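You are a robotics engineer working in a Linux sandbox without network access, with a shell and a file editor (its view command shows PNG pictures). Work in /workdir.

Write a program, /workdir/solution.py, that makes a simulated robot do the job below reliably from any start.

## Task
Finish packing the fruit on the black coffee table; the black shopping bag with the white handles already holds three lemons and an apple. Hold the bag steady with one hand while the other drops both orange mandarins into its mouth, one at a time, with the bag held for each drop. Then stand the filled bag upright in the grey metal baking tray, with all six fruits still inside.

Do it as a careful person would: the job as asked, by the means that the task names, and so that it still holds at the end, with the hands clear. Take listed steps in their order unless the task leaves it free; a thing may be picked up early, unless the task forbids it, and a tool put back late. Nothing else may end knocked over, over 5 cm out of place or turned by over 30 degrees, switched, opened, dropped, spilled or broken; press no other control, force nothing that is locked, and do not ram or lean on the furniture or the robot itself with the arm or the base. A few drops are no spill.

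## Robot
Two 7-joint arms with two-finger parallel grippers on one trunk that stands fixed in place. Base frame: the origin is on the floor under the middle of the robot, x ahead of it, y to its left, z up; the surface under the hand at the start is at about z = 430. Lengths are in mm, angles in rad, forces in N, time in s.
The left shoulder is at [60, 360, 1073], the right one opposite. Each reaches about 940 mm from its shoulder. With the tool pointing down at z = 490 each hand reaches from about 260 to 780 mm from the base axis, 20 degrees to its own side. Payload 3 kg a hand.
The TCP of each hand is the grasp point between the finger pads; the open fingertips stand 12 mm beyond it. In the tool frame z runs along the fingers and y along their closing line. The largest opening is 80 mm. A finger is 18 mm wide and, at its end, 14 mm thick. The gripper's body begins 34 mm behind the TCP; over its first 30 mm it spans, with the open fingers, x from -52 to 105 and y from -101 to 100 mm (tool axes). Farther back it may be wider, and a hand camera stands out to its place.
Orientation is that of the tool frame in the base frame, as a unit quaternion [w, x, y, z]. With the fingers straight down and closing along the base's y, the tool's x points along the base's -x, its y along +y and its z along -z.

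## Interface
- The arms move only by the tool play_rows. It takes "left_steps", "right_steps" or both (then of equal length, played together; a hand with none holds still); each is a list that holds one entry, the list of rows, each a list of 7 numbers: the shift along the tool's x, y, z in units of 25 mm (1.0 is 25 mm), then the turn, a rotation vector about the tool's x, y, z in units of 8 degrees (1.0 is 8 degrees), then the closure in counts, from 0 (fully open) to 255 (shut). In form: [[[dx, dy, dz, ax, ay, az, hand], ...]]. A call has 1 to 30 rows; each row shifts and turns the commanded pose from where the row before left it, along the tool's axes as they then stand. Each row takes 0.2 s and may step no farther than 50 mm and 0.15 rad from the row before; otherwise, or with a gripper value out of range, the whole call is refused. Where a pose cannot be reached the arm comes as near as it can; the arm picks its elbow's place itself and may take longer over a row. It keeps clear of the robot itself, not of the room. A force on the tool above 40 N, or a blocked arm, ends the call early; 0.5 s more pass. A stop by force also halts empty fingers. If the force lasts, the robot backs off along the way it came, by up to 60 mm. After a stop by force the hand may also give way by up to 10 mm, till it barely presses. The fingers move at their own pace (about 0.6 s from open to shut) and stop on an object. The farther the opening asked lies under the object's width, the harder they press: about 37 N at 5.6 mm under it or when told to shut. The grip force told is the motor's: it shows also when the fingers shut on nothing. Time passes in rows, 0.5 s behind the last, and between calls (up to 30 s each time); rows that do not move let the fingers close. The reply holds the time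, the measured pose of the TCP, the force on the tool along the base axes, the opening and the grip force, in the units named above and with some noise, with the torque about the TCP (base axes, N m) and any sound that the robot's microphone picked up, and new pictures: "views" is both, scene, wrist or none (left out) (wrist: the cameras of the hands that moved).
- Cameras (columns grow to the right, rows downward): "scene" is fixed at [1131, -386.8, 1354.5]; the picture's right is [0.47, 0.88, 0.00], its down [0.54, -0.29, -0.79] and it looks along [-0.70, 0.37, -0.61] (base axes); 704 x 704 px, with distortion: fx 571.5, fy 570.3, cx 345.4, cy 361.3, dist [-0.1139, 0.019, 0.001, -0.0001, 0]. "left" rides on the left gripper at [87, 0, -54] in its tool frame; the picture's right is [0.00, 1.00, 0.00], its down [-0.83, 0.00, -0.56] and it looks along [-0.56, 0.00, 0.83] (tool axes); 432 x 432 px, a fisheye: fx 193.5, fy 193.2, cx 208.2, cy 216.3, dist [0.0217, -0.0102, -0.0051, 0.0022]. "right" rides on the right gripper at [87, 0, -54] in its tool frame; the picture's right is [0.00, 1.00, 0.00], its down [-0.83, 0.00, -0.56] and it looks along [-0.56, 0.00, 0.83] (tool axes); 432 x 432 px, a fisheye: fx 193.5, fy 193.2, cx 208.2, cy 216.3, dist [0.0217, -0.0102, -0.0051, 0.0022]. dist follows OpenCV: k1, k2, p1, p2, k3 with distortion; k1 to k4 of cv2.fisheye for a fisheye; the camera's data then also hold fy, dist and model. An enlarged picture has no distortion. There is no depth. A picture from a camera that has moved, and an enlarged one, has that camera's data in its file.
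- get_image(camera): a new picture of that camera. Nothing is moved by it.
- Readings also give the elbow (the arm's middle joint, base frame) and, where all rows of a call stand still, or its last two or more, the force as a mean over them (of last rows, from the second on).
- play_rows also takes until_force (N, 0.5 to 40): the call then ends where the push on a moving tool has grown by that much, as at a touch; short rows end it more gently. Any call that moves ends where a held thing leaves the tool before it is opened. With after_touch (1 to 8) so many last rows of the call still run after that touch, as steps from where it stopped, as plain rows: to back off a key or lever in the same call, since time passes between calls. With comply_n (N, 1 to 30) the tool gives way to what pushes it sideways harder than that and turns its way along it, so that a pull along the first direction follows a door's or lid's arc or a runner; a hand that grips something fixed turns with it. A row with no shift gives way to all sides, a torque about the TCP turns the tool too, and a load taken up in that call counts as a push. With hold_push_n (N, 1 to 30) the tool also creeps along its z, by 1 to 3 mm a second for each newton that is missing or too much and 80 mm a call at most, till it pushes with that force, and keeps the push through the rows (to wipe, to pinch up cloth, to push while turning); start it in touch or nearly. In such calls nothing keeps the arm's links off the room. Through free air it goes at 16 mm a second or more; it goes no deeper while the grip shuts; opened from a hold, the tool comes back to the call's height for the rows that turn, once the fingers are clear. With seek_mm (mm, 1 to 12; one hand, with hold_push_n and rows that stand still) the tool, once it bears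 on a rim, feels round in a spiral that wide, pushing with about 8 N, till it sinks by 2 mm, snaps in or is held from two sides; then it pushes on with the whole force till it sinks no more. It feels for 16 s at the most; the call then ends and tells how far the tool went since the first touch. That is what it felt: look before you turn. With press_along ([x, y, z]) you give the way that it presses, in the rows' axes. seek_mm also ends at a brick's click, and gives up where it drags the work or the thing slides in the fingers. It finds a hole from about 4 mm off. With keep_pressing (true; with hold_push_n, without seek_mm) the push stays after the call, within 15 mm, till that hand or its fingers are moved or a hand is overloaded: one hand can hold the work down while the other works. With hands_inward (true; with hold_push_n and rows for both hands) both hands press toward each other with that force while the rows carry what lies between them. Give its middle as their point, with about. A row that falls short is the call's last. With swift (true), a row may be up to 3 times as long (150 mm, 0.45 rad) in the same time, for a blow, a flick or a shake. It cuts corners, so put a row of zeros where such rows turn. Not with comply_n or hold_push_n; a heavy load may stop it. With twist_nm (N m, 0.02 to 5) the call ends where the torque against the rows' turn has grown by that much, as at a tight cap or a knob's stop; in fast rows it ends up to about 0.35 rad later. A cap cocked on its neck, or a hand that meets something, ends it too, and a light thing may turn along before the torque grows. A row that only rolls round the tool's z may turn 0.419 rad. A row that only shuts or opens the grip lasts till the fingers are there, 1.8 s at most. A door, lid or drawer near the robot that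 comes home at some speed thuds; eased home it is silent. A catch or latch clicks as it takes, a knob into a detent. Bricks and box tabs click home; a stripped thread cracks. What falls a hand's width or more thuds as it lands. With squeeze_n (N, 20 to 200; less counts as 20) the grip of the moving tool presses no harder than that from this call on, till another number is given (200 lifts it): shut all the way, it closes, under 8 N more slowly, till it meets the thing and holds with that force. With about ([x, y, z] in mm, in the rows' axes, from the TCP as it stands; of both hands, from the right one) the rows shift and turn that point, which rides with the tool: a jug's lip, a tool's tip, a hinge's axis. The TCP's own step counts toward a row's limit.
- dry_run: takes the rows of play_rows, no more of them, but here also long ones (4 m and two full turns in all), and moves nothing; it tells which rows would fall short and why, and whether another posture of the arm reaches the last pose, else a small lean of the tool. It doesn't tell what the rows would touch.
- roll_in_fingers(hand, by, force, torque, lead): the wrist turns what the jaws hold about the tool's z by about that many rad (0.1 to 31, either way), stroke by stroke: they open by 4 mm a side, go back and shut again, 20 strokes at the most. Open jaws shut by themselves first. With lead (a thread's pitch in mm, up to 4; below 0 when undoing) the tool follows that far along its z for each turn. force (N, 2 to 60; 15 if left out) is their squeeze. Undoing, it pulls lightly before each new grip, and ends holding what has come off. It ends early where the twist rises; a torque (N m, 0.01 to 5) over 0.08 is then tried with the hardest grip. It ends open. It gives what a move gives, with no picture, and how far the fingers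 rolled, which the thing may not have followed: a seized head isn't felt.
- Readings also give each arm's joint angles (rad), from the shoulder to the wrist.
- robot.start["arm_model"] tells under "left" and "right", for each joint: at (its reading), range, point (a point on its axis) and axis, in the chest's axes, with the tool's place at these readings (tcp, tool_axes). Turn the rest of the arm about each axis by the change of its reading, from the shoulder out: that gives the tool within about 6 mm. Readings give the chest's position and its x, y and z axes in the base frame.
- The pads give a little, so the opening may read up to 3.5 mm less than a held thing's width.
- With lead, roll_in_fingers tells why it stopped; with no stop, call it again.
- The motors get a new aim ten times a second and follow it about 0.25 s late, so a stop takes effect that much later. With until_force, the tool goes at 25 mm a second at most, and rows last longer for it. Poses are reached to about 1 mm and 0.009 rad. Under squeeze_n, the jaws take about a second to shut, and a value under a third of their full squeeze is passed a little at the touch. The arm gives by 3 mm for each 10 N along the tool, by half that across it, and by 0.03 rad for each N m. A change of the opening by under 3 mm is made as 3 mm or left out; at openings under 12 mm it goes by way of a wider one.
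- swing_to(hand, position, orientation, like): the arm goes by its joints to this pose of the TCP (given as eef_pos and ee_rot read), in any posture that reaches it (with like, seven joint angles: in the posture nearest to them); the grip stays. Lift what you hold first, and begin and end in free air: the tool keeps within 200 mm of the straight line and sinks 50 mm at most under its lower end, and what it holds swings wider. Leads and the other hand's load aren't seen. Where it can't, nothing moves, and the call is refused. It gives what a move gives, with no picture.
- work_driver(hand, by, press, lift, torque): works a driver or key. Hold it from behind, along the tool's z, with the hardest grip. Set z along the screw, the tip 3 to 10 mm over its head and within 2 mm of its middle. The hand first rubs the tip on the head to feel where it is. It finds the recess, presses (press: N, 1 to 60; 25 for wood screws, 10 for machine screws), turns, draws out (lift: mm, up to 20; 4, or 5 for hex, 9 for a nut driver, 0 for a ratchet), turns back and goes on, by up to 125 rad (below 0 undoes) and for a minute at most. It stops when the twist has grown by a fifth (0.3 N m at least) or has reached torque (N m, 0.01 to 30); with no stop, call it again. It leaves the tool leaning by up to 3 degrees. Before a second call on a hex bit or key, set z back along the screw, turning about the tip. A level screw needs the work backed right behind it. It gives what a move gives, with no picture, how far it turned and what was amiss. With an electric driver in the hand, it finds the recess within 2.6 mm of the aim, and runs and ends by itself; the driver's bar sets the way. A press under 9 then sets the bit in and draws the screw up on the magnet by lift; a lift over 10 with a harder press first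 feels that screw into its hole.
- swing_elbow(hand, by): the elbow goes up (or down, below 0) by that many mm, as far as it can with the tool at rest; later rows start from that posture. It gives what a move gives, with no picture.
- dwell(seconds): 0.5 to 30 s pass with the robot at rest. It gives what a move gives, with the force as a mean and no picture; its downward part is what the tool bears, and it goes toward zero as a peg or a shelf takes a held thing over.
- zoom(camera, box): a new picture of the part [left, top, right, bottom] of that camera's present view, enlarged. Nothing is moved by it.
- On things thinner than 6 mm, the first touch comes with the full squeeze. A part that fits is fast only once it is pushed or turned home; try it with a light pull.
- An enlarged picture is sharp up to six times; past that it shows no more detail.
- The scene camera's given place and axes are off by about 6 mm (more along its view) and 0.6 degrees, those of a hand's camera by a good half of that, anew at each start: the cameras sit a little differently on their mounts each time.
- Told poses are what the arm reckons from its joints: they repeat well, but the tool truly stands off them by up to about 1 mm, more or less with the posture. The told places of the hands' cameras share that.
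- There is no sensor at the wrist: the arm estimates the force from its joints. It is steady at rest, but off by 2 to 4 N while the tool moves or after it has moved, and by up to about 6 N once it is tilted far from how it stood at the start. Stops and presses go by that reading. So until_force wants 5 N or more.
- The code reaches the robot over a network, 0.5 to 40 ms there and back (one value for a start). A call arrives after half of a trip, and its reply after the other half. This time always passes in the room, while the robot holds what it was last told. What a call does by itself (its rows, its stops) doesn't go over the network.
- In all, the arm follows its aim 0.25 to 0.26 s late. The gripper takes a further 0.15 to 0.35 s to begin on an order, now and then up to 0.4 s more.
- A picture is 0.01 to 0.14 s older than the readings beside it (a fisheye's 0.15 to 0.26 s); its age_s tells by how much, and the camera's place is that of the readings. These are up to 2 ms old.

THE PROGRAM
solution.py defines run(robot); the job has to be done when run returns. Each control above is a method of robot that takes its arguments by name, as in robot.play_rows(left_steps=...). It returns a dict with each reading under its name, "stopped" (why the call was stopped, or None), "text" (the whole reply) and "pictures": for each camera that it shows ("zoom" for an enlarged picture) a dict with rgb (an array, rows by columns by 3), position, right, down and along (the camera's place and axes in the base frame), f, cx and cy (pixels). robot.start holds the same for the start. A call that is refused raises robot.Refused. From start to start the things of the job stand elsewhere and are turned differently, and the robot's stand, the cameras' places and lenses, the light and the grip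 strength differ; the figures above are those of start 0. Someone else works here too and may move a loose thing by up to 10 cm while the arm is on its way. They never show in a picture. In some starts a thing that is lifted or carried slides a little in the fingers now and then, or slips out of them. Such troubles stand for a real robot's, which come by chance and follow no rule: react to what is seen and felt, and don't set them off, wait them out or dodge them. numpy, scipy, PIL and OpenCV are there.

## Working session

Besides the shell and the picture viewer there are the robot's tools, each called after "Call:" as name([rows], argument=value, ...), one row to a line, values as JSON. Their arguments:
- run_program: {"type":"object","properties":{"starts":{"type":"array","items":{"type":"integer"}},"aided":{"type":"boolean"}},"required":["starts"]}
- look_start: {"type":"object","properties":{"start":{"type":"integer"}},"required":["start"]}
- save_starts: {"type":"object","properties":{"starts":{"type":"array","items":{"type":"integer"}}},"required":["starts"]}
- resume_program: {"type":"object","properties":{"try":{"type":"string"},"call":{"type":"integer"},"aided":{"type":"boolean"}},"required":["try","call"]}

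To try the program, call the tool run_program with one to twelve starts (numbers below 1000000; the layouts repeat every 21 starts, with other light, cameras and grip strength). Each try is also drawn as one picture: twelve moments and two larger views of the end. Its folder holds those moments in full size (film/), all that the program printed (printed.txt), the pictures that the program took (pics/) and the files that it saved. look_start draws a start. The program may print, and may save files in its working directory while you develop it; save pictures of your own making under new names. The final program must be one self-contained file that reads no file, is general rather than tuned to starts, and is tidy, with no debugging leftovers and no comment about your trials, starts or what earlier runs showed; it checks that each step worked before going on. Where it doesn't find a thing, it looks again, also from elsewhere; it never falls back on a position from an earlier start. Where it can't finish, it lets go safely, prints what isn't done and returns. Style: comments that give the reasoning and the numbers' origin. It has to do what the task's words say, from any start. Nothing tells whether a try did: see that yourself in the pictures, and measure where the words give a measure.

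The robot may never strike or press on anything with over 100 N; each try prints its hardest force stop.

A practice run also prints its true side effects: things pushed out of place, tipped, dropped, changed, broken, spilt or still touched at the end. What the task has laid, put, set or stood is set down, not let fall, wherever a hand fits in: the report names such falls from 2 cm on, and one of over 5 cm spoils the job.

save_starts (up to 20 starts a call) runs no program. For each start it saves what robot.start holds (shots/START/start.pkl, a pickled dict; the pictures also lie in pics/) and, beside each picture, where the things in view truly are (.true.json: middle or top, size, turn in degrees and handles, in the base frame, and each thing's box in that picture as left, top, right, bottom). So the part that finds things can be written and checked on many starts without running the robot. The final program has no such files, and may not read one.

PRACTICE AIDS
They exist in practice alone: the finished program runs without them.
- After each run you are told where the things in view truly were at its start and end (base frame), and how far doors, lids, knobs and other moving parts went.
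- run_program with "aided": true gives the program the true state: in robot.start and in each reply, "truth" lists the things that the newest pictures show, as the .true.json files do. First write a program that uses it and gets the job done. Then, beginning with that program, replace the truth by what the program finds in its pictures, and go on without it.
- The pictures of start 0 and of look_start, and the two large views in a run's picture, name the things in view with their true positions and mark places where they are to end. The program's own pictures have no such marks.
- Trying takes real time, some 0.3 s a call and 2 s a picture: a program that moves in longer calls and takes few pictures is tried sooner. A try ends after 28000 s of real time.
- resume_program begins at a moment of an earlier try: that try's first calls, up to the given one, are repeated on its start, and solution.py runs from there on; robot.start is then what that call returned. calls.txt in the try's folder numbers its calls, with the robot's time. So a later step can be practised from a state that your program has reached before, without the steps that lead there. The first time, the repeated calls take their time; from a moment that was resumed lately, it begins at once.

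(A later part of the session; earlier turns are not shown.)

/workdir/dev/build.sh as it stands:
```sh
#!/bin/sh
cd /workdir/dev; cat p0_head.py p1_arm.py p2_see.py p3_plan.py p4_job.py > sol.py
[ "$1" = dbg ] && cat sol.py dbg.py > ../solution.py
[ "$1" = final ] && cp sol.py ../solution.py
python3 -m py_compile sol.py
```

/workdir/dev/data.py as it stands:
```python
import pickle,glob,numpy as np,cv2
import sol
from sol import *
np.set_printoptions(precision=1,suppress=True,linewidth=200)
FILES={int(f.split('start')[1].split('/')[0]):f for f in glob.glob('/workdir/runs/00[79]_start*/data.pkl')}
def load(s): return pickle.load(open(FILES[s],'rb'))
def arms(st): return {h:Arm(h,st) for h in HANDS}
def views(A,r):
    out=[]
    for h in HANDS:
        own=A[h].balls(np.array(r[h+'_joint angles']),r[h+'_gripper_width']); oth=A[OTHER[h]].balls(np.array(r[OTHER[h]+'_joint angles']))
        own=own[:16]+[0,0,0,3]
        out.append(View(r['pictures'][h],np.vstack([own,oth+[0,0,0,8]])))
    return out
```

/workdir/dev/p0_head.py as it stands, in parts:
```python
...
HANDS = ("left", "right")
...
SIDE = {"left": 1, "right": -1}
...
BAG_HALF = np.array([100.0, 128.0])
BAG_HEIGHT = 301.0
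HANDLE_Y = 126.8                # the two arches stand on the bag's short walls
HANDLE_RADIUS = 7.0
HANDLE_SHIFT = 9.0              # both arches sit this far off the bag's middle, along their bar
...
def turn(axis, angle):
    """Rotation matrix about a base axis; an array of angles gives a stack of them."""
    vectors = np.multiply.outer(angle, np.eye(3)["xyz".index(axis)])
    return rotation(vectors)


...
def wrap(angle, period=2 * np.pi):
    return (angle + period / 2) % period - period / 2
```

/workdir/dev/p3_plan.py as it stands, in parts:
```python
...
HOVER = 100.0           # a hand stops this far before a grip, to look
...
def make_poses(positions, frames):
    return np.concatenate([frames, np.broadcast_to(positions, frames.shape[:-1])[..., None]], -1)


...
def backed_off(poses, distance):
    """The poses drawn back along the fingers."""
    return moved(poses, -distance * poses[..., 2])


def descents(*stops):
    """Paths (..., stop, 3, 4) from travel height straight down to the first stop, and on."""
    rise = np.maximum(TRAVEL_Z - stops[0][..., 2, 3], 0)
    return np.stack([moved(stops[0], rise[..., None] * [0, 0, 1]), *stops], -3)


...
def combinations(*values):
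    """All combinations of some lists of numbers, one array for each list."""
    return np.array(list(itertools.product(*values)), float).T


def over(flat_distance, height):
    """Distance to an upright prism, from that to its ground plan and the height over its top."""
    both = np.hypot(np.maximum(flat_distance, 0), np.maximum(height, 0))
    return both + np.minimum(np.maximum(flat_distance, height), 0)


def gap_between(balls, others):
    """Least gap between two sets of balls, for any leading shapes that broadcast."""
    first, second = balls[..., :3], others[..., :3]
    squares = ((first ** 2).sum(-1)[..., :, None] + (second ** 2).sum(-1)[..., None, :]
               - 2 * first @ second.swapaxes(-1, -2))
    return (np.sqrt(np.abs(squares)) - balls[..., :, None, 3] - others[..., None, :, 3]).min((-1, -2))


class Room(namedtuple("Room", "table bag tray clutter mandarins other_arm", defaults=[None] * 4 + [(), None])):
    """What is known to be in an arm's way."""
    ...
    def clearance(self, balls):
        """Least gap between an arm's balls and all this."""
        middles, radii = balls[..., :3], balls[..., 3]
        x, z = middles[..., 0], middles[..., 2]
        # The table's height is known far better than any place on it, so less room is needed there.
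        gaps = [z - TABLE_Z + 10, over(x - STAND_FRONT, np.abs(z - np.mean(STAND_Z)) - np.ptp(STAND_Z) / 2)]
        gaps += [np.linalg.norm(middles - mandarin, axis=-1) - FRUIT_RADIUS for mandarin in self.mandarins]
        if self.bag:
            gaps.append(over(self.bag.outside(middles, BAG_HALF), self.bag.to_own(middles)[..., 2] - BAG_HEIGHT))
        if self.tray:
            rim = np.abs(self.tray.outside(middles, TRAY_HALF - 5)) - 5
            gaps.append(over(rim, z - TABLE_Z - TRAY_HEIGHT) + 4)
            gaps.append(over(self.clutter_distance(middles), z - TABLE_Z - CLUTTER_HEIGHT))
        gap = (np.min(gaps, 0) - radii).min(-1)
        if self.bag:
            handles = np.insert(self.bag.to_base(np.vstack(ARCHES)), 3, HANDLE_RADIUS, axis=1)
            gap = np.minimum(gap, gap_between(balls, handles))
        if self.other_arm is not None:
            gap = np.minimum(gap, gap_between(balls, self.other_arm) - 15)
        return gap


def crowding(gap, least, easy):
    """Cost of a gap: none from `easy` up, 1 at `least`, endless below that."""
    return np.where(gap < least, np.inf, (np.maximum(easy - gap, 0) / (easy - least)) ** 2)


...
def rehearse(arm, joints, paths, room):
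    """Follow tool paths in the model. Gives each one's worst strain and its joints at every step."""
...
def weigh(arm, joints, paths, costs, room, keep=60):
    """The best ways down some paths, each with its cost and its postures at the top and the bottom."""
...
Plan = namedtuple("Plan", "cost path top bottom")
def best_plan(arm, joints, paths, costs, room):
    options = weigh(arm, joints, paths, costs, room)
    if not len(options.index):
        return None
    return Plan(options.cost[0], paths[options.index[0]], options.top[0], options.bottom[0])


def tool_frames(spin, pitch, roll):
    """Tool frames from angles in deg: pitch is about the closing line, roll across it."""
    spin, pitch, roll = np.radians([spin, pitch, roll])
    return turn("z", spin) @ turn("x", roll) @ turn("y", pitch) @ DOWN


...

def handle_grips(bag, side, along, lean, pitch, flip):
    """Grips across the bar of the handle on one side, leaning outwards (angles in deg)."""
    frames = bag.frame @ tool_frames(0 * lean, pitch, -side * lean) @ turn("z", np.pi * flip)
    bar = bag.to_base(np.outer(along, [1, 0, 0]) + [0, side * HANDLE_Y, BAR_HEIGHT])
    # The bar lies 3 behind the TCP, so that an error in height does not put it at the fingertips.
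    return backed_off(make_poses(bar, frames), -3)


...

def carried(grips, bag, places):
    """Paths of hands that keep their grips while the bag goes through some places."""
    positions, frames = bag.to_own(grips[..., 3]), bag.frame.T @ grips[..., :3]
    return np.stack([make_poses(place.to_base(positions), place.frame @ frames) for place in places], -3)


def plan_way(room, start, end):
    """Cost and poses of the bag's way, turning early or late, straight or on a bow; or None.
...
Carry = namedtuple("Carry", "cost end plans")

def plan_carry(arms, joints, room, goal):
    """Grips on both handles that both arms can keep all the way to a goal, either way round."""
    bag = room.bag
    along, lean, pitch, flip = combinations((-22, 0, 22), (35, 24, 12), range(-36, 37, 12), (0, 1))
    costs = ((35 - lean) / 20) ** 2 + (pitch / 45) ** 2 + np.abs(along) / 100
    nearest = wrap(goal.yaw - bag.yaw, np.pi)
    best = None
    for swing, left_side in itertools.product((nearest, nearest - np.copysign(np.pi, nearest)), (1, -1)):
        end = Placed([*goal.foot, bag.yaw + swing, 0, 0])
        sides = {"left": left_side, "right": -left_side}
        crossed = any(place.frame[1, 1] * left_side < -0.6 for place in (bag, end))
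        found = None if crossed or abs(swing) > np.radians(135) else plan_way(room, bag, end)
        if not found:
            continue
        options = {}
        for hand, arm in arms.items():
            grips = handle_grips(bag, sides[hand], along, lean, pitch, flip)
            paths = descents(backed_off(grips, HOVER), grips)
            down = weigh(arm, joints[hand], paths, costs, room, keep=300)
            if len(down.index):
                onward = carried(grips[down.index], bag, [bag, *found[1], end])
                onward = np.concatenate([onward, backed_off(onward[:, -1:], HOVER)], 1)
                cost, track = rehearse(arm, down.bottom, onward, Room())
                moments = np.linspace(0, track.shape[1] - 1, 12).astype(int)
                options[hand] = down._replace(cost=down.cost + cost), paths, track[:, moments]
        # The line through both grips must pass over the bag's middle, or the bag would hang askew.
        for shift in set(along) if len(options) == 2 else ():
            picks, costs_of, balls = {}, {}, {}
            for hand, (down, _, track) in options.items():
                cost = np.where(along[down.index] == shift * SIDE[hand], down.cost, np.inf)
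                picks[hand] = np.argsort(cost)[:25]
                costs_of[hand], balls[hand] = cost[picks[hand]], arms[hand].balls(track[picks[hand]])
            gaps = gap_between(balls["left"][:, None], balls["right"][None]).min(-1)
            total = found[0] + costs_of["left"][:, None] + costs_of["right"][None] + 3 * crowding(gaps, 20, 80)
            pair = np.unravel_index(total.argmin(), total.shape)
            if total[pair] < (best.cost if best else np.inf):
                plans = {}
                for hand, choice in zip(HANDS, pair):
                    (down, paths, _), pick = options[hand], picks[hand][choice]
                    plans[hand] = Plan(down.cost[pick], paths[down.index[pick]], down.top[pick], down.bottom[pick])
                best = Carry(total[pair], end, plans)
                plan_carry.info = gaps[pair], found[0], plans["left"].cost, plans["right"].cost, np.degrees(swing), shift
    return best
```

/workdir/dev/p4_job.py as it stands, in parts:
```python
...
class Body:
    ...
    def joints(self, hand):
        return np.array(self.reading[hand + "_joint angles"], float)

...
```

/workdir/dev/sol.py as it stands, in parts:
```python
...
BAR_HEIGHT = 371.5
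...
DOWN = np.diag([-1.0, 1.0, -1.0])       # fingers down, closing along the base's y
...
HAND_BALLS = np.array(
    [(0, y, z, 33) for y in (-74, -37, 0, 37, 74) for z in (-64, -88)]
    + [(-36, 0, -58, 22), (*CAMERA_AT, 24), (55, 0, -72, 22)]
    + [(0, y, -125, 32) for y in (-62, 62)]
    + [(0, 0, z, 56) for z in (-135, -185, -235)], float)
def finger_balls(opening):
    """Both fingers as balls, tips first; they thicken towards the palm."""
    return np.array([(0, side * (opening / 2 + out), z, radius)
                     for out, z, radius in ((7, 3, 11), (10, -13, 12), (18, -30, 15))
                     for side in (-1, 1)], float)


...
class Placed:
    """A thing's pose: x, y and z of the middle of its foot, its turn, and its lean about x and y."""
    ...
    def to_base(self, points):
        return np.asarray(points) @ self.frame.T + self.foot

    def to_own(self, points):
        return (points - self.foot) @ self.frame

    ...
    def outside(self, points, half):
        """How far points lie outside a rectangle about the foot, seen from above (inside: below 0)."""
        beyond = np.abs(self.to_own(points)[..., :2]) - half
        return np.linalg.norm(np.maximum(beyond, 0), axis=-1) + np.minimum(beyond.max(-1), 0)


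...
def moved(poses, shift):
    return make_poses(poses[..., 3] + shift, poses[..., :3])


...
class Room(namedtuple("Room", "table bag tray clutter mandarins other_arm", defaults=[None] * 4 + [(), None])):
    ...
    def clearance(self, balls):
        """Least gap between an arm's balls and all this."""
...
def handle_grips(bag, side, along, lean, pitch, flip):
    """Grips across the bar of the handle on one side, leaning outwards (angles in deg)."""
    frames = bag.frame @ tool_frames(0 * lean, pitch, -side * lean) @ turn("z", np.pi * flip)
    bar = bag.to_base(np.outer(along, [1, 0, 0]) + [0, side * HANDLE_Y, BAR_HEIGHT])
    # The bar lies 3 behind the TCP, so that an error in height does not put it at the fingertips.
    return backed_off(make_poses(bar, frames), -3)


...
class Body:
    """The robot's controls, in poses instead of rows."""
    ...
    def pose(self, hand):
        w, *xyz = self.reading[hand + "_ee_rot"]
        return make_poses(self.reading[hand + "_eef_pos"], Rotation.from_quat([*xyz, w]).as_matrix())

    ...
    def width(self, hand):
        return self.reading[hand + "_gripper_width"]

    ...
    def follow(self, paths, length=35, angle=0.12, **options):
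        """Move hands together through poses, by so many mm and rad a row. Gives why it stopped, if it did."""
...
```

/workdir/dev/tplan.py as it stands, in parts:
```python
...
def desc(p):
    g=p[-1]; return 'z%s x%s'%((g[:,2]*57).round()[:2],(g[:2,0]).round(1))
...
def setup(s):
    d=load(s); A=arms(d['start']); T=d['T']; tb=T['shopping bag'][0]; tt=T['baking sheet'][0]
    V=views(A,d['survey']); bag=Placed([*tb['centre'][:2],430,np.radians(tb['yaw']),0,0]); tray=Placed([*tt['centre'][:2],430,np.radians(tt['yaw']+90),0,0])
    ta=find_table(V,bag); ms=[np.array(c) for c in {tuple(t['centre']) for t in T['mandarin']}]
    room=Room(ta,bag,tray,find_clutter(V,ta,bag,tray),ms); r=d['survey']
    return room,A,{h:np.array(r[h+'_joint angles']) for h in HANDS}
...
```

```bash
cd /workdir/dev
cat tplan.py; cat lay.py | head -30
```

```text
from data import *
import time,sys
def desc(p):
    g=p[-1]; return 'z%s x%s'%((g[:,2]*57).round()[:2],(g[:2,0]).round(1))
def qs(q): return np.array2string(q,precision=1)
def setup(s):
    d=load(s); A=arms(d['start']); T=d['T']; tb=T['shopping bag'][0]; tt=T['baking sheet'][0]
    V=views(A,d['survey']); bag=Placed([*tb['centre'][:2],430,np.radians(tb['yaw']),0,0]); tray=Placed([*tt['centre'][:2],430,np.radians(tt['yaw']+90),0,0])
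    ta=find_table(V,bag); ms=[np.array(c) for c in {tuple(t['centre']) for t in T['mandarin']}]
    room=Room(ta,bag,tray,find_clutter(V,ta,bag,tray),ms); r=d['survey']
    return room,A,{h:np.array(r[h+'_joint angles']) for h in HANDS}
if __name__=='__main__':
  for s in map(int,sys.argv[1:]):
    room,A,Q=setup(s); ho='left' if room.bag.foot[1]>0 else 'right'; dr=OTHER[ho]; print('---',s); t0=time.time()
    def show(name,h,p):
        if p is None: print(' ',name,'NONE'); return
        print(' ',name,'%.1f'%p.cost,p.path[-1][:,3].round(),desc(p.path),qs(p.bottom),'gap %.0f'%room._replace(mandarins=[]).clearance(A[h].balls(p.bottom)))
    hp=plan_hold(A[ho],Q[ho],room._replace(other_arm=A[dr].balls(Q[dr]))); rh=room._replace(other_arm=A[ho].balls(hp.bottom))
    for i,m in enumerate(room.mandarins):
        p=plan_pick(A[dr],Q[dr],rh,m)
        if p is None or p.cost>2.5: show('pick',dr,p); show('  other',ho,plan_pick(A[ho],Q[ho],room._replace(other_arm=A[dr].balls(Q[dr])),m))
        p=plan_drop(A[dr],p.top if p else Q[dr],rh,2*i-1)
        if p is None or p.cost>2.5: show('drop',dr,p)
    t=time.time(); c=plan_carry(A,Q,room._replace(mandarins=[]),Placed([*room.tray.foot[:2],434,room.tray.yaw,0,0]))
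    if c: print('  carry %.1f'%c.cost,np.array(plan_carry.info),desc(c.plans['left'].path),'|',desc(c.plans['right'].path),'%.1fs %.1fs'%(t-t0,time.time()-t))
    else: print('  carry NONE')
import pickle,glob,numpy as np
D={}
for f in glob.glob('../runs/00[79]_start*/data.pkl'):
    s=int(f.split('start')[1].split('/')[0]); D[s]=pickle.load(open(f,'rb'))
for s in sorted(D):
    T=D[s]['T']
    def u(n):
        o=[]
        for t in T.get(n,[]):
            c=(int(t['centre'][0]),int(t['centre'][1]),int(t['yaw']))
            if c not in o:o.append(c)
        return o
    print(s,'bag',u('shopping bag'),'tray',u('baking sheet'),'m',u('mandarin'),'box',u('facial tissues box'),[k for k in T if k not in('shopping bag','baking sheet','mandarin','facial tissues box','lemon','apple')])
```

```bash
cd /workdir/dev; mkdir -p old; cp p3_plan.py old/p3_handle.py; cp p4_job.py old/p4_handle.py; python3 - <<'EOF'
s=open('p3_plan.py').read()
s=s.replace('''            gaps.append(over(self.bag.outside(middles, BAG_HALF), self.bag.to_own(middles)[..., 2] - BAG_HEIGHT))
''','''            wall = np.abs(self.bag.outside(middles, BAG_HALF - 2)) - 2
            gaps.append(over(wall, self.bag.to_own(middles)[..., 2] - BAG_HEIGHT))
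''')
a=s.index('def handle_grips'); b=s.index('def carried')
s=s[:a]+'''def rim_grips(bag, end):
    """Ways to pinch the rim of a long wall, towards one end of the bag: poses, costs and places.

    The walls pinch firmly. The round handles do not, and a pinch on them crumples the bag.
    """
    wall, along, lean, depth, spin = combinations((-1, 1), (15, 30, 45), (-10, 0, 10, 20, 30), (20, 13, 6), (90, -90))
    places = np.c_[wall * WALL_X, end * along, BAG_HEIGHT - depth]
    frames = bag.frame @ turn("x", -end * np.radians(lean)) @ tool_frames(spin, 0 * spin, 0 * spin)
    return make_poses(bag.to_base(places), frames), ((20 - depth) / 8) ** 2 + (lean / 40) ** 2, places


def plan_hold(arm, joints, room):
    """A path onto the rim, near the end on the arm's own side, which leaves most of the mouth free."""
    grips, costs, places = rim_grips(room.bag, np.sign(room.bag.to_own(arm.shoulder * [1, 3, 1])[1]))
    costs = costs / 4 - np.abs(places[:, 1]) / 15
    return best_plan(arm, joints, descents(backed_off(grips, HOVER), grips), costs, room)


'''+s[b:]
a=s.index('def plan_carry')
s=s[:a]+'''def plan_carry(arms, joints, room, goal):
    """Grips on both long walls that both arms can keep all the way to a goal, either way round."""
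    bag = room.bag
    nearest = wrap(goal.yaw - bag.yaw, np.pi)
    best = None
    for swing, left_end in itertools.product((nearest, nearest - np.copysign(np.pi, nearest)), (1, -1)):
        end = Placed([*goal.foot, bag.yaw + swing, 0, 0])
        crossed = any(place.frame[1, 1] * left_end < -0.6 for place in (bag, end))
        found = None if crossed or abs(swing) > np.radians(135) else plan_way(room, bag, end)
        if not found:
            continue
        options = {}
        for hand, arm in arms.items():
            grips, costs, places = rim_grips(bag, left_end * SIDE[hand])
            paths = descents(backed_off(grips, HOVER), grips)
            down = weigh(arm, joints[hand], paths, costs, room, keep=400)
            if len(down.index):
                onward = carried(grips[down.index], bag, [bag, *found[1], end])
                onward = np.concatenate([onward, backed_off(onward[:, -1:], HOVER)], 1)
                cost, track = rehearse(arm, down.bottom, onward, Room())
                moments = np.linspace(0, track.shape[1] - 1, 12).astype(int)
                options[hand] = down._replace(cost=down.cost + cost), paths, track[:, moments], places[down.index]
        # The line through both grips must pass over the bag's middle, or the bag would hang askew.
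        for place in np.unique(options["left"][3][:, :2], axis=0) if len(options) == 2 else ():
            picks, costs_of, balls = {}, {}, {}
            for hand, (down, _, track, places) in options.items():
                cost = np.where((places[:, :2] == place * SIDE[hand]).all(1), down.cost, np.inf)
                picks[hand] = np.argsort(cost)[:25]
                costs_of[hand], balls[hand] = cost[picks[hand]], arms[hand].balls(track[picks[hand]])
            gaps = gap_between(balls["left"][:, None], balls["right"][None]).min(-1)
            total = found[0] + costs_of["left"][:, None] + costs_of["right"][None] + 3 * crowding(gaps, 20, 80)
            pair = np.unravel_index(total.argmin(), total.shape)
            if total[pair] < (best.cost if best else np.inf):
                plans = {}
                for hand, choice in zip(HANDS, pair):
                    (down, paths, *_), pick = options[hand], picks[hand][choice]
                    plans[hand] = Plan(down.cost[pick], paths[down.index[pick]], down.top[pick], down.bottom[pick])
                best = Carry(total[pair], end, plans)
                plan_carry.info = gaps[pair], found[0], plans["left"].cost, plans["right"].cost, np.degrees(swing), *place, *(731 - p.path[-1][2, 3] for p in plans.values())
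    return best
'''
open('p3_plan.py','w').write(s)
s=open('p0_head.py').read()
s=s.replace("BAG_HEIGHT = 301.0\n","BAG_HEIGHT = 301.0\nWALL_X = 98.0                   # middle of a long wall, which is 3 thick\n")
open('p0_head.py','w').write(s)
EOF
./build.sh; (python3 tplan.py 0 1 2 3 4 5 6 7 8 9 10 > o1.txt &  python3 tplan.py 11 12 13 14 15 16 17 18 19 20 > o2.txt; wait); cat o1.txt o2.txt | grep -- '---\|carry\|drop' | paste -s | sed 's/--- /\n/g' | tr -s ' \t' ' ' | cut -c1-260
```

```text
0 drop NONE drop NONE carry NONE 
1 drop NONE drop NONE carry NONE 
2 drop NONE drop NONE carry NONE 
3 drop NONE drop NONE carry NONE 
4 drop NONE drop NONE carry NONE 
5 drop NONE drop NONE carry NONE 
6 drop NONE drop NONE carry NONE 
7 drop NONE drop NONE carry NONE 
8 drop NONE drop NONE carry NONE 
9 drop NONE drop NONE carry NONE 
10 drop NONE drop NONE carry NONE 
11 drop NONE drop NONE carry NONE 
12 drop NONE drop NONE carry NONE 
13 drop NONE drop NONE carry NONE 
14 drop NONE drop NONE carry NONE 
15 drop NONE drop NONE carry NONE 
16 drop NONE drop NONE carry NONE 
17 drop NONE drop NONE carry NONE 
18 drop NONE drop NONE carry NONE 
19 drop NONE drop NONE carry NONE 
20 drop NONE drop NONE carry NONE
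```

```bash
cd /workdir/dev; cat > t9.py <<'EOF'
from tplan import *
room,A,Q=setup(1); bag=room.bag
shape=np.vstack([finger_balls(80),HAND_BALLS])
def hb(g):
    m=g[:,None,:,3]+shape[:,:3]@g[...,:3].swapaxes(1,2); return np.dstack([m,np.broadcast_to(shape[:,3],m.shape[:2])])
def rg(end,wall,along,lean,depth,spin):
    places = np.c_[wall * WALL_X, end * along, BAG_HEIGHT - depth]
    frames = bag.frame @ turn("x", -end * np.radians(lean)) @ tool_frames(spin, 0 * spin, 0 * spin)
    return make_poses(bag.to_base(places), frames)
for along in (0,15,30,45,60):
  for lean in (0,10,20,30):
    o=''
    for spin in (90,-90):
        ar=lambda *v:[np.array([x],float) for x in v]
        L=rg(1,*ar(-1,along,lean,13,spin)); R=rg(-1,*ar(1,along,lean,13,-spin))
        o+=' | cam y%+.0f clr %.0f %.0f gap %.0f'%(np.sign(L[0,1,0]),room.clearance(hb(L))[0],room.clearance(hb(R))[0],gap_between(hb(L),hb(R))[0])
    print(along,lean,o)
EOF
python3 t9.py
```

```text
0 0  | cam y-1 clr 17 15 gap -18 | cam y+1 clr 17 15 gap -18
0 10  | cam y-1 clr 16 16 gap -13 | cam y+1 clr 1 1 gap -13
0 20  | cam y-1 clr 7 7 gap -1 | cam y+1 clr -16 -16 gap -1
0 30  | cam y-1 clr -3 -3 gap 14 | cam y+1 clr -26 -26 gap 14
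15 0  | cam y-1 clr 17 17 gap -9 | cam y+1 clr 16 3 gap -9
15 10  | cam y-1 clr 16 16 gap 5 | cam y+1 clr 1 -7 gap 5
15 20  | cam y-1 clr 7 7 gap 22 | cam y+1 clr -16 -16 gap 22
15 30  | cam y-1 clr -3 -3 gap 40 | cam y+1 clr -26 -26 gap 40
30 0  | cam y-1 clr 17 17 gap 11 | cam y+1 clr 10 -6 gap 11
30 10  | cam y-1 clr 16 16 gap 29 | cam y+1 clr 1 -13 gap 29
30 20  | cam y-1 clr 7 7 gap 48 | cam y+1 clr -16 -18 gap 48
30 30  | cam y-1 clr -3 -3 gap 67 | cam y+1 clr -20 -20 gap 67
45 0  | cam y-1 clr 17 17 gap 36 | cam y+1 clr 10 -7 gap 36
45 10  | cam y-1 clr 16 14 gap 56 | cam y+1 clr 4 -9 gap 56
45 20  | cam y-1 clr 7 5 gap 76 | cam y+1 clr -5 -9 gap 76
45 30  | cam y-1 clr -7 -8 gap 90 | cam y+1 clr -7 -12 gap 95
60 0  | cam y-1 clr 17 10 gap 63 | cam y+1 clr 14 -0 gap 63
60 10  | cam y-1 clr 12 3 gap 77 | cam y+1 clr 12 -5 gap 84
60 20  | cam y-1 clr -2 -6 gap 90 | cam y+1 clr -2 -5 gap 105
60 30  | cam y-1 clr -15 -16 gap 107 | cam y+1 clr -15 -16 gap 124
```

```bash
cd /workdir/dev; cat > t10.py <<'EOF'
from tplan import *
for s in (1,0,7):
  room,A,Q=setup(s); bag=room.bag
  hp=plan_hold(A['left'],Q['left'],room._replace(other_arm=A['right'].balls(Q['right']))); print('hold',hp.cost,bag.to_own(hp.path[-1][:,3]),desc(hp.path),hp.bottom)
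  O={}
  for h in HANDS:
    g,c,p=rim_grips(bag,SIDE[h]); d=weigh(A[h],Q[h],descents(backed_off(g,100),g),c,room,400); O[h]=(d,p[d.index],A[h].balls(d.bottom)); print(h,len(d.index))
  for wall in (-1,1):
    for al in (30,45):
        i=np.flatnonzero((O['left'][1][:,:2]==[wall*98,al]).all(1)); j=np.flatnonzero((O['right'][1][:,:2]==[-wall*98,-al]).all(1))
        if len(i) and len(j):
            G=gap_between(O['left'][2][i][:,None],O['right'][2][j][None]); a,b=np.unravel_index(G.argmax(),G.shape); print(wall,al,len(i),len(j),G.max(),O['left'][0].bottom[i[a]],O['right'][0].bottom[j[b]])
EOF
python3 t10.py
```

```text
hold -1.340884015318788 [ 98.  45. 295.] z[0. 0.] x[-0. -1.] [ 0.5  0.7 -0.2  2.1  0.3  0.4  1.6]
left 137
right 68
-1 30 24 1 48.34154529924375 [-0.4  0.6  0.6  2.7 -0.2 -0.2  1.8] [0.7 1.  0.1 1.5 0.5 0.5 1.9]
1 30 19 16 28.99866856165916 [0.1 0.7 0.2 2.1 0.7 0.3 1.1] [ 1.   0.8 -0.   1.9 -0.   0.5 -0.6]
1 45 16 19 35.794800955330345 [0.2 0.7 0.  2.1 0.5 0.3 1.4] [ 0.8  0.8  0.1  2.   0.1  0.2 -0.7]
hold -1.0473684292926524 [ 98.  45. 288.] z[0. 0.] x[-0. -1.] [ 0.4  0.5 -0.1  2.5  0.3  0.1  1.6]
left 58
right 46
1 30 17 10 28.998697458570447 [-0.2  0.6  0.5  2.5  0.9  0.1  0.9] [ 1.2  0.7 -0.   2.1 -0.   0.3 -0.4]
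1 45 15 13 41.284250318582906 [0.1 0.5 0.3 2.5 0.6 0.1 1.3] [ 0.9  0.7  0.2  2.3 -0.3  0.1 -0.3]
hold -1.38287672190024 [ 98.  45. 295.] z[0. 0.] x[-0. -1.] [ 0.   0.6 -0.   2.4  0.   0.2  1.6]
left 75
right 88
1 30 23 26 39.2473988225581 [-0.5  0.7  0.5  2.4  0.3  0.2  1.2] [ 0.9  1.   0.2  1.6 -0.3  0.4 -3.4]
1 45 20 29 56.861309855787 [-0.1  0.6  0.1  2.4  0.5  0.2  1. ] [ 0.9  1.   0.2  1.7 -0.3  0.4 -3.4]
```

```bash
cd /workdir/dev; cp p3_plan.py old/p3_rim.py; cp old/p3_handle.py p3_plan.py; python3 - <<'EOF'
s=open('p3_plan.py').read()
s=s.replace('''            gaps.append(over(self.bag.outside(middles, BAG_HALF), self.bag.to_own(middles)[..., 2] - BAG_HEIGHT))
''','''            wall = np.abs(self.bag.outside(middles, BAG_HALF - 2)) - 2
            gaps.append(over(wall, self.bag.to_own(middles)[..., 2] - BAG_HEIGHT))
''')
s=s.replace("return backed_off(make_poses(bar, frames), -3)","return backed_off(make_poses(bar, frames), -12)")
s=s.replace("combinations((-22, 0, 22), (35, 24, 12), range(-36, 37, 12), (0, 1))\n    costs = ((35 - lean) / 20) ** 2","combinations((-22, 0, 22), (52, 43, 34), range(-36, 37, 9), (0, 1))\n    costs = ((52 - lean) / 15) ** 2")
open('p3_plan.py','w').write(s)
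EOF
./build.sh; sed -i "s/\*place, \*(731.*/shift/" p3_plan.py;  (python3 tplan.py 0 1 2 3 4 5 6 7 8 9 10 > o1.txt &  python3 tplan.py 11 12 13 14 15 16 17 18 19 20 > o2.txt; wait); cat o1.txt o2.txt | grep -- '---\|carry\|drop' | paste -s | sed 's/--- /\n/g' | tr -s ' \t' ' ' | cut -c1-260
```

```text
0 drop 2.8 [406. 180. 846.] z[-14. 25.] x[ 0.4 -0.8] [ 0.4 0.6 0.5 2. 0.4 0.5 -1.6] gap 40 carry 6.0 [150.4 0. 3. 2.9 -9. 0. ] z[ -9. -44.] x[-1. 0.1] | z[-9. 44.] x[-1. -0.1] 1.4s 1.3s 
1 drop 2.7 [534. 180. 846.] z[-14. 25.] x[ 0.4 -0.8] [ 0.4 0.8 0.4 1.6 0.3 0.7 -1.6] gap 40 carry 5.2 [150.1 0. 2.6 2.6 7. 0. ] z[ 0. -45.] x[-1. 0.] | z[ 0. 45.] x[-1. 0.] 1.7s 1.2s 
2 drop 2.6 [475. 283. 846.] z[-14. 25.] x[ 0.4 -0.8] [ 0.6 0.9 0.4 1.4 0.3 0.7 -1.5] gap 40 carry 5.3 [150.1 0. 2.5 2.8 -7. 0. ] z[ 0. -45.] x[-1. 0.] | z[ 0. 45.] x[-1. 0.] 1.2s 1.0s 
3 drop 2.6 [526. 180. 846.] z[-14. 25.] x[ 0.4 -0.8] [ 0.4 0.8 0.4 1.6 0.3 0.7 -1.6] gap 40 carry 5.2 [150.1 0. 2.6 2.6 0. 0. ] z[ 0. -45.] x[-1. 0.] | z[ 0. 45.] x[-1. 0.] 1.2s 0.9s 
4 drop 2.6 [507. 130. 846.] z[-14. 25.] x[ 0.4 -0.8] [ 0.3 0.7 0.5 1.8 0.4 0.6 -1.7] gap 40 carry NONE 
5 drop 2.7 [475. 318. 846.] z[-14. 25.] x[ 0.4 -0.8] [ 0.7 1. 0.4 1.2 0.3 0.8 -1.4] gap 40 carry 9.1 [132.9 0. 4.8 4.2 67. 22. ] z[-18. -30.] x[-1. 0.2] | z[ 9. 31.] x[-1. 0.1] 2.2s 2.0s 
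6 drop 2.6 [475. 294. 846.] z[-14. 25.] x[ 0.4 -0.8] [ 0.7 0.9 0.4 1.4 0.3 0.7 -1.4] gap 40 carry NONE 
7 drop 2.8 [475. 314. 846.] z[-14. 25.] x[ 0.4 -0.8] [ 0.7 1. 0.4 1.3 0.3 0.7 -1.4] gap 40 carry 5.2 [150.1 0. 2.5 2.7 8. 0. ] z[ 0. -45.] x[-1. 0.] | z[ 0. 45.] x[-1. 0.] 1.2s 1.1s 
8 drop 3.8 [ 656. -230. 816.] z[15. -9.] x[0.5 0.9] [ 0.8 1.2 -0.1 1. -0. 0.7 -1.3] gap 35 drop 2.8 [ 656. -280. 846.] z[ 14. -25.] x[-0.4 0.8] [ 0.8 1.2 0.1 0.9 0.1 0.5 -0.3] gap 40 carry 5.0 [150.1 0. 2.5 2.5 6. 0. ] z[ -0. -45.] x[-1. 0.] | z[ 0. 45.] x[-1.
9 drop 2.5 [521. 230. 846.] z[-14. 25.] x[ 0.4 -0.8] [ 0.5 0.9 0.4 1.5 0.3 0.7 -1.6] gap 40 carry 5.1 [150.1 0. 2.6 2.6 0. 0. ] z[ 0. -45.] x[-1. 0.] | z[ 0. 45.] x[-1. 0.] 1.2s 1.0s 
10 drop 2.7 [475. 330. 846.] z[-14. 25.] x[ 0.4 -0.8] [ 0.7 1.1 0.3 1.2 0.3 0.8 -1.4] gap 40 carry 5.3 [150.1 0. 2.5 2.7 -6. 0. ] z[ 0. -45.] x[-1. 0.] | z[ 0. 45.] x[-1. 0.] 1.7s 1.1s 
11 drop 2.7 [539. 180. 846.] z[-14. 25.] x[ 0.4 -0.8] [ 0.4 0.8 0.4 1.6 0.3 0.7 -1.6] gap 40 carry 5.2 [150.1 0. 2.6 2.6 0. 0. ] z[ 0. -45.] x[-1. 0.] | z[ 0. 45.] x[-1. 0.] 1.6s 1.3s 
12 drop 2.7 [475. 224. 846.] z[-14. 25.] x[ 0.4 -0.8] [ 0.5 0.8 0.4 1.7 0.4 0.6 -1.6] gap 40 carry NONE 
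13 drop 2.9 [298. 180. 791.] z[0. 0.] x[-0.5 -0.9] [1.2 0.6 0. 2. 0. 0.5 0.1] gap 27 carry NONE 
14 drop 2.7 [475. 289. 846.] z[-14. 25.] x[ 0.4 -0.8] [ 0.7 0.9 0.4 1.4 0.3 0.7 -1.5] gap 40 carry 5.3 [150.1 0. 2.5 2.8 -15. 0. ] z[ 0. -45.] x[-1. 0.] | z[ 0. 45.] x[-1. 0.] 1.4s 1.8s 
15 drop 2.7 [475. 299. 846.] z[-14. 25.] x[ 0.4 -0.8] [ 0.7 1. 0.4 1.3 0.3 0.7 -1.4] gap 40 carry NONE 
16 drop 2.6 [517. 130. 846.] z[-14. 25.] x[ 0.4 -0.8] [ 0.1 0.8 0.7 1.8 0.1 0.6 -1.5] gap 40 carry 5.3 [150.1 0. 2.7 2.6 0. 0. ] z[ 0. -45.] x[-1. 0.] | z[ 0. 45.] x[-1. 0.] 2.1s 1.5s 
17 drop 2.7 [430. 180. 846.] z[-14. 25.] x[ 0.4 -0.8] [ 0.4 0.7 0.5 1.9 0.4 0.5 -1.6] gap 40 carry NONE 
18 drop 2.6 [391. 230. 846.] z[-14. 25.] x[ 0.4 -0.8] [ 0.6 0.7 0.5 1.9 0.4 0.5 -1.5] gap 40 carry NONE 
19 drop 2.6 [434. 180. 846.] z[-14. 25.] x[ 0.4 -0.8] [ 0.2 0.8 0.7 1.9 0.1 0.5 -1.4] gap 40 carry 7.6 [154.7 0. 4.3 3.2 -36. -22. ] z[ 9. -44.] x[-1. -0.1] | z[-9. 44.] x[-1. -0.1] 1.4s 1.0s 
20 drop 2.6 [475. 243. 846.] z[-14. 25.] x[ 0.4 -0.8] [ 0.6 0.8 0.4 1.6 0.3 0.6 -1.5] gap 40 carry 5.4 [150.1 0. 2.6 2.8 0. 0. ] z[ 0. -45.] x[-1. 0.] | z[ 0. 45.] x[-1. 0.] 1.1s 0.9s
```

```bash
cd /workdir/dev; cat > e1.py <<'EOF'

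def run(robot):
    f=open('log.txt','w')
    def log(*a): f.write(' '.join(str(x) for x in a)+'\n'); f.flush()
    np.set_printoptions(precision=1,suppress=True,linewidth=200)
    B=Body(robot); cnt={'left':0,'right':0}
    rows0=B.rows
    def rows(hand,steps):
        r=rows0(hand,steps)
        for x in r[0]: x[6]=cnt[hand]
        return r
    B.rows=rows
    def bag():
        r=robot.get_image(camera='right')
        t=[t for t in r['truth'] if t['name']=='shopping bag']
        if not t: t=[t for t in robot.get_image(camera='scene')['truth'] if t['name']=='shopping bag']
        t=t[0]; return Placed([*t['centre'][:2],t['centre'][2]-189,np.radians(t['yaw']),0,0]),t['tilt']
    def st(tag,hands=HANDS,look=True):
        r=B.reading; o=''
        if look: b,tilt=bag(); o='tilt %d z%d '%(tilt,b.foot[2])
        for h in hands:
            o+='| %s %s w%.1f g%.0f F%s '%(h[0],b.to_own(B.pose(h)[:,3])-[9,0,BAR_HEIGHT] if look else '',r[h+'_gripper_width'],r[h+'_grip_force'],np.round(r[h+'_wrist_force']))
        log('%.0f'%r['clock'],tag,o,(r.get('stopped') or '')[:70])
    def grip(hands,c,n=4,**kw):
        for h in hands: cnt[h]=c
        B.reading.update(robot.play_rows(**{h+'_steps':[[[0]*6+[c]]*n] for h in hands},**kw))
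    def goto(poses):
        for h,p in poses.items(): B.follow({h:[p]},35)
    one=lambda v:np.array([v],float)
    for name,c,lean in (('deep sq20',255,34),('deep c215',215,34),('deep sq20 l15',255,15)):
        b,_=bag()
        G={h:handle_grips(b,SIDE[h],one(0),one(lean),one(0),one(0))[0] for h in HANDS}
        for h in HANDS: B.follow({h:list(descents(backed_off(G[h],HOVER)))})
        B.follow({h:[G[h]] for h in HANDS},10); st(name+' open')
        grip(HANDS,c,squeeze_n=20); st(name+' shut')
        P={h:B.pose(h) for h in HANDS}
        for d in ([0,0,33],[0,-120,33],[0,-240,33],[0,-120,33],[0,0,33],[0,-120,33],[0,-240,33],[0,-120,33],[0,0,33]):
            B.follow({h:[moved(P[h],d)] for h in HANDS},12); st(name+str(d))
            if min(B.reading[h+'_grip_force'] for h in HANDS)<1 or min(B.width(h) for h in HANDS)<5: break
        B.follow({h:[moved(B.pose(h),[0,0,-33])] for h in HANDS},3); st('down')
        grip(HANDS,0); B.follow({h:[backed_off(B.pose(h),HOVER)] for h in HANDS},20); st('free')
    B.follow({'left':[make_poses([450,480,1000],DOWN)]})
    b,_=bag()
    g=make_poses(b.to_base([-98,0,BAG_HEIGHT-24]),b.frame@turn('z',np.pi/2)@DOWN)
    B.follow({'right':[moved(B.pose('right'),[0,0,60]),moved(g,[0,0,220]),moved(g,[0,0,60])]}); B.follow({'right':[g]},10)
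    grip(['right'],255,squeeze_n=200); st('rim shut',['right'])
    for d in ([0,0,60],[0,-120,60],[0,-240,60],[0,-120,60],[0,0,60],[0,-120,60],[0,-240,60],[0,-120,60],[0,0,60]):
        B.follow({'right':[moved(g,d)]},12); st('rim'+str(d),['right'])
        if B.width('right')<1: break
    B.follow({'right':[moved(B.pose('right'),[0,0,-58])]},3); grip(['right'],0); B.follow({'right':[moved(B.pose('right'),[0,0,150])]}); st('end',['right'])
EOF
cat sol.py e1.py > ../solution.py
```

```text
(no output)
```

Call:
run_program(starts=[7,2], aided=true)

```text
start 7: the program ran to its end; ended at 100 s after 70 calls; force stops 0; side effects: none; picture: runs/014_start7/film.png
truly, at the start (base frame, mm): shopping bag middle [440.0, 314.0, 619.0], turned 0.0 degrees; mandarin middle [598.0, 227.0, 454.0], turned -176.0 degrees; mandarin middle [385.0, 116.0, 454.0], turned -153.0 degrees; baking sheet middle [578.0, -284.0, 439.0], turned -82.0 degrees
truly, at the end (base frame, mm): shopping bag middle [442.0, 307.0, 619.0], turned 0.0 degrees; mandarin middle [598.0, 227.0, 454.0], turned -176.0 degrees; mandarin middle [385.0, 116.0, 454.0], turned -153.0 degrees; baking sheet middle [578.0, -284.0, 439.0], turned -82.0 degrees; lemon middle [385.0, 385.0, 461.0], turned -5.0 degrees; lemon middle [384.0, 226.0, 461.0], turned -4.0 degrees; apple middle [456.0, 227.0, 468.0], turned -1.0 degrees; lemon middle [456.0, 389.0, 461.0], turned -5.0 degrees

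start 2: the program ran to its end; ended at 79 s after 54 calls; force stops 0; side effects: none; picture: runs/014_start2/film.png
truly, at the start (base frame, mm): shopping bag middle [440.0, 283.0, 619.0], turned 0.0 degrees; mandarin middle [590.0, 87.0, 454.0], turned 142.0 degrees; mandarin middle [401.0, 90.0, 454.0], turned -95.0 degrees; baking sheet middle [629.0, -242.0, 439.0], turned -97.0 degrees
truly, at the end (base frame, mm): shopping bag middle [392.0, 289.0, 619.0], turned 2.0 degrees; mandarin middle [590.0, 87.0, 454.0], turned 142.0 degrees; mandarin middle [401.0, 90.0, 454.0], turned -95.0 degrees; baking sheet middle [629.0, -242.0, 439.0], turned -97.0 degrees; apple middle [414.0, 210.0, 468.0], turned 1.0 degrees; lemon middle [334.0, 367.0, 461.0], turned -1.0 degrees; lemon middle [339.0, 207.0, 461.0], turned 0.0 degrees; lemon middle [408.0, 371.0, 461.0], turned -1.0 degrees
```

```bash
cd /workdir; for s in 7 2; do echo == $s; cut -c1-200 runs/014_start$s/log.txt | tr -s ' '; done
```

```text
== 7
7 deep sq20 open tilt 0 z430 | l [ -7.7 120.1 -9.9] w80.1 g0 F[-1. -2. 2.] | r [ -8.2 -119.9 -9.4] w80.1 g0 F[ 1. 0. -2.] 
12 deep sq20 shut tilt 0 z431 | l [ -9.1 119.8 -11.4] w0.0 g14 F[-0. -2. -0.] | r [ -9.6 -119.9 -12.4] w0.0 g18 F[ 1. 0. -5.] 
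13 deep sq20[0, 0, 33] tilt 0 z464 | l [ -9.2 119.8 -12. ] w0.0 g13 F[-3. -3. -2.] | r [ -8.9 -118.9 -11.8] w0.0 g19 F[-1. 0. -4.] 
15 down tilt 0 z431 | l [ -8.3 119.1 -12.3] w0.0 g14 F[-1. -5. -3.] | r [ -8.9 -119.5 -12.1] w0.0 g18 F[-1. 2. -1.] 
19 free tilt 0 z430 | l [ -9. 176.8 72.5] w80.1 g0 F[-1. -3. 3.] | r [ -9.5 -175.9 71.7] w80.1 g0 F[ 0. -1. -0.] 
24 deep c215 open tilt 0 z430 | l [ -8.4 119.6 -9.5] w80.1 g0 F[-0. -4. 2.] | r [ -8.6 -120.5 -9.4] w80.1 g0 F[ 1. -0. 0.] 
29 deep c215 shut tilt 0 z431 | l [ -8.3 119.8 -11. ] w12.5 g1 F[-0. -2. -0.] | r [ -8.5 -120.5 -11.3] w12.1 g0 F[ 1. -1. -2.] 
30 deep c215[0, 0, 33] tilt 0 z463 | l [ -9.1 119.6 -10.4] w12.5 g1 F[ 1. -2. -2.] | r [ -8.9 -121.1 -11.2] w12.3 g2 F[ 1. -1. -3.] 
33 down tilt 0 z431 | l [ -8.7 118.7 -11. ] w12.3 g1 F[-2. -1. -1.] | r [ -8.9 -121.1 -11.3] w12.1 g1 F[-0. 0. -1.] 
37 free tilt 0 z430 | l [ -9.6 176. 72.5] w79.6 g0 F[-2. -4. 2.] | r [ -10.4 -176.8 72.2] w79.9 g0 F[ 0. 1. -1.] 
42 deep sq20 l15 open tilt 0 z430 | l [ -9.1 123.1 -11.8] w79.6 g0 F[-0. -2. 2.] | r [ -9.7 -123.9 -11.3] w79.9 g0 F[1. 0. 1.] 
47 deep sq20 l15 shut tilt 0 z432 | l [ -8.6 124.2 -15.3] w0.0 g22 F[-1. -3. -1.] | r [ -10. -121.8 -14.6] w0.0 g13 F[ 1. 1. -3.] 
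48 deep sq20 l15[0, 0, 33] tilt 0 z465 | l [ -8.9 123.8 -15.1] w0.0 g22 F[-1. -2. -3.] | r [ -9.5 -122.5 -14.5] w0.0 g13 F[-0. 0. -3.] 
51 down tilt 0 z431 | l [ -9.1 124.1 -14.4] w0.0 g23 F[-2. -4. -1.] | r [ -11.2 -122.2 -13.5] w0.0 g13 F[-0. 1. -2.] 
54 free tilt 0 z430 | l [ -8.8 153.5 84.5] w80.1 g0 F[-1. -2. 1.] | r [ -9.8 -146.2 84.3] w79.6 g0 F[ 0. -1. 0.] 
67 rim shut tilt 0 z430 | r [-107.7 0.2 -93.5] w3.5 g41 F[-1. 0. 2.] 
68 rim[0, 0, 60] tilt 2 z486 | r [-104.7 1.4 -91. ] w3.5 g41 F[-1. 0. -7.] 
71 rim[0, -120, 60] tilt 1 z488 | r [-105.8 1.2 -92.2] w3.3 g41 F[-1. 0. -6.] 
74 rim[0, -240, 60] tilt 1 z485 | r [-105.4 0.7 -91.3] w3.3 g41 F[ 1. 0. -7.] 
77 rim[0, -120, 60] tilt 2 z487 | r [-105.3 -0.5 -91.5] w3.3 g41 F[-0. 1. -7.] 
80 rim[0, 0, 60] tilt 1 z488 | r [-106.2 0.4 -92.2] w3.1 g41 F[ 0. 1. -5.] 
82 rim[0, -120, 60] tilt 1 z488 | r [-104.7 1.2 -91.3] w3.1 g42 F[ 0. 1. -6.] 
85 rim[0, -240, 60] tilt 1 z485 | r [-105.2 0.2 -91.3] w3.1 g41 F[ 2. -0. -5.] 
88 rim[0, -120, 60] tilt 1 z488 | r [-106. 0.1 -92. ] w3.1 g41 F[ 1. 1. -7.] 
91 rim[0, 0, 60] tilt 1 z486 | r [-105.5 1.1 -91.6] w3.1 g41 F[ 0. -0. -8.] 
100 end tilt 0 z430 | r [-105.9 2.3 56.5] w79.9 g0 F[1. 1. 0.] 
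== 2
8 deep sq20 open tilt 0 z430 | l [ -8.7 119.6 -9.9] w79.9 g0 F[0. 1. 1.] | r [ -8.6 -119.6 -10.7] w79.9 g0 F[ 0. 0. -2.] 
13 deep sq20 shut tilt 0 z431 | l [ -8.8 119.5 -11.4] w0.7 g1 F[ 0. -0. -3.] | r [ -8.4 -119.5 -12.1] w0.0 g0 F[ 2. 0. -3.] 
14 deep sq20[0, 0, 33] tilt 0 z463 | l [ -8.9 118.2 -11.1] w0.5 g1 F[ 0. -0. -4.] | r [ -9.4 -120.4 -12.2] w0.2 g1 F[ 1. 2. -5.] 
17 down tilt 0 z431 | l [ -8.5 119. -12.2] w0.4 g0 F[-0. -2. -1.] | r [ -8.8 -119.6 -12.2] w0.0 g0 F[ 1. 3. -3.] 
21 free tilt 0 z430 | l [ -8.3 174.9 73.2] w79.9 g0 F[-1. -0. 1.] | r [ -8.5 -177. 71.8] w79.9 g0 F[ 2. 2. -1.] 
27 deep c215 open tilt 0 z430 | l [ -8.5 120.2 -10.1] w79.9 g0 F[-1. 1. 1.] | r [ -8.9 -120. -10.2] w79.9 g0 F[ 1. 1. -2.] 
32 deep c215 shut tilt 0 z430 | l [ -8.2 119.9 -10.2] w13.0 g0 F[-0. 0. 1.] | r [ -8.8 -120.3 -10.7] w12.2 g1 F[ 1. -0. -3.] 
33 deep c215[0, 0, 33] tilt 0 z462 | l [ -8.8 121. -10.9] w13.3 g1 F[ 2. 2. -3.] | r [ -8.6 -118.6 -10.4] w12.4 g2 F[ 1. 1. -6.] 
36 down tilt 0 z431 | l [ -9.4 120.9 -11.9] w13.0 g0 F[0. 1. 0.] | r [ -9.3 -118.7 -11. ] w12.2 g1 F[ 2. -1. -4.] 
39 free tilt 0 z430 | l [ -9.9 178.4 72.1] w79.9 g0 F[1. 0. 0.] | r [ -10.3 -174.5 72.1] w79.9 g0 F[ 1. 1. -2.] 
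45 deep sq20 l15 open tilt 0 z430 | l [ -8.3 123.7 -11.6] w79.9 g0 F[0. 0. 2.] | r [ -8.6 -124.1 -11.2] w79.9 g0 F[ 2. 1. -0.] 
50 deep sq20 l15 shut tilt 0 z432 | l [ -7.7 123.7 -15. ] w0.0 g34 F[ 2. 1. -3.] | r [ -7.6 -123.8 -14.8] w0.0 g34 F[ 2. -1. -4.] 
52 deep sq20 l15[0, 0, 33] tilt 0 z464 | l [ -7.7 123.2 -14.2] w0.0 g33 F[ 0. -1. -2.] | r [ -8. -124. -13.9] w0.0 g34 F[ 0. 2. -6.] 
54 down tilt 0 z432 | l [ -9. 123.5 -14.7] w0.0 g33 F[-1. -3. -2.] | r [ -5.4 -123.9 -14.6] w0.0 g33 F[ 1. 4. -4.] 
59 free tilt 0 z430 | l [ -7.7 146.5 85. ] w79.9 g0 F[-0. 0. 0.] | r [ -7.4 -154.5 84.4] w79.9 g0 F[ 1. 1. -3.] 
69 rim shut tilt 0 z430 | r [-107. -0.1 -94.1] w3.1 g43 F[ 1. -1. -1.] 
71 rim[0, 0, 60] tilt 0 z429 | r [-86.1 -0.2 -33.2] w0.0 g33 F[ 2. 1. -1.] stopped in row 5 (right hand): the held thing left the tool; the comma
79 end tilt 0 z430 | r [-60.2 -0. 57.5] w79.7 g0 F[ 1. 0. -2.] 
```

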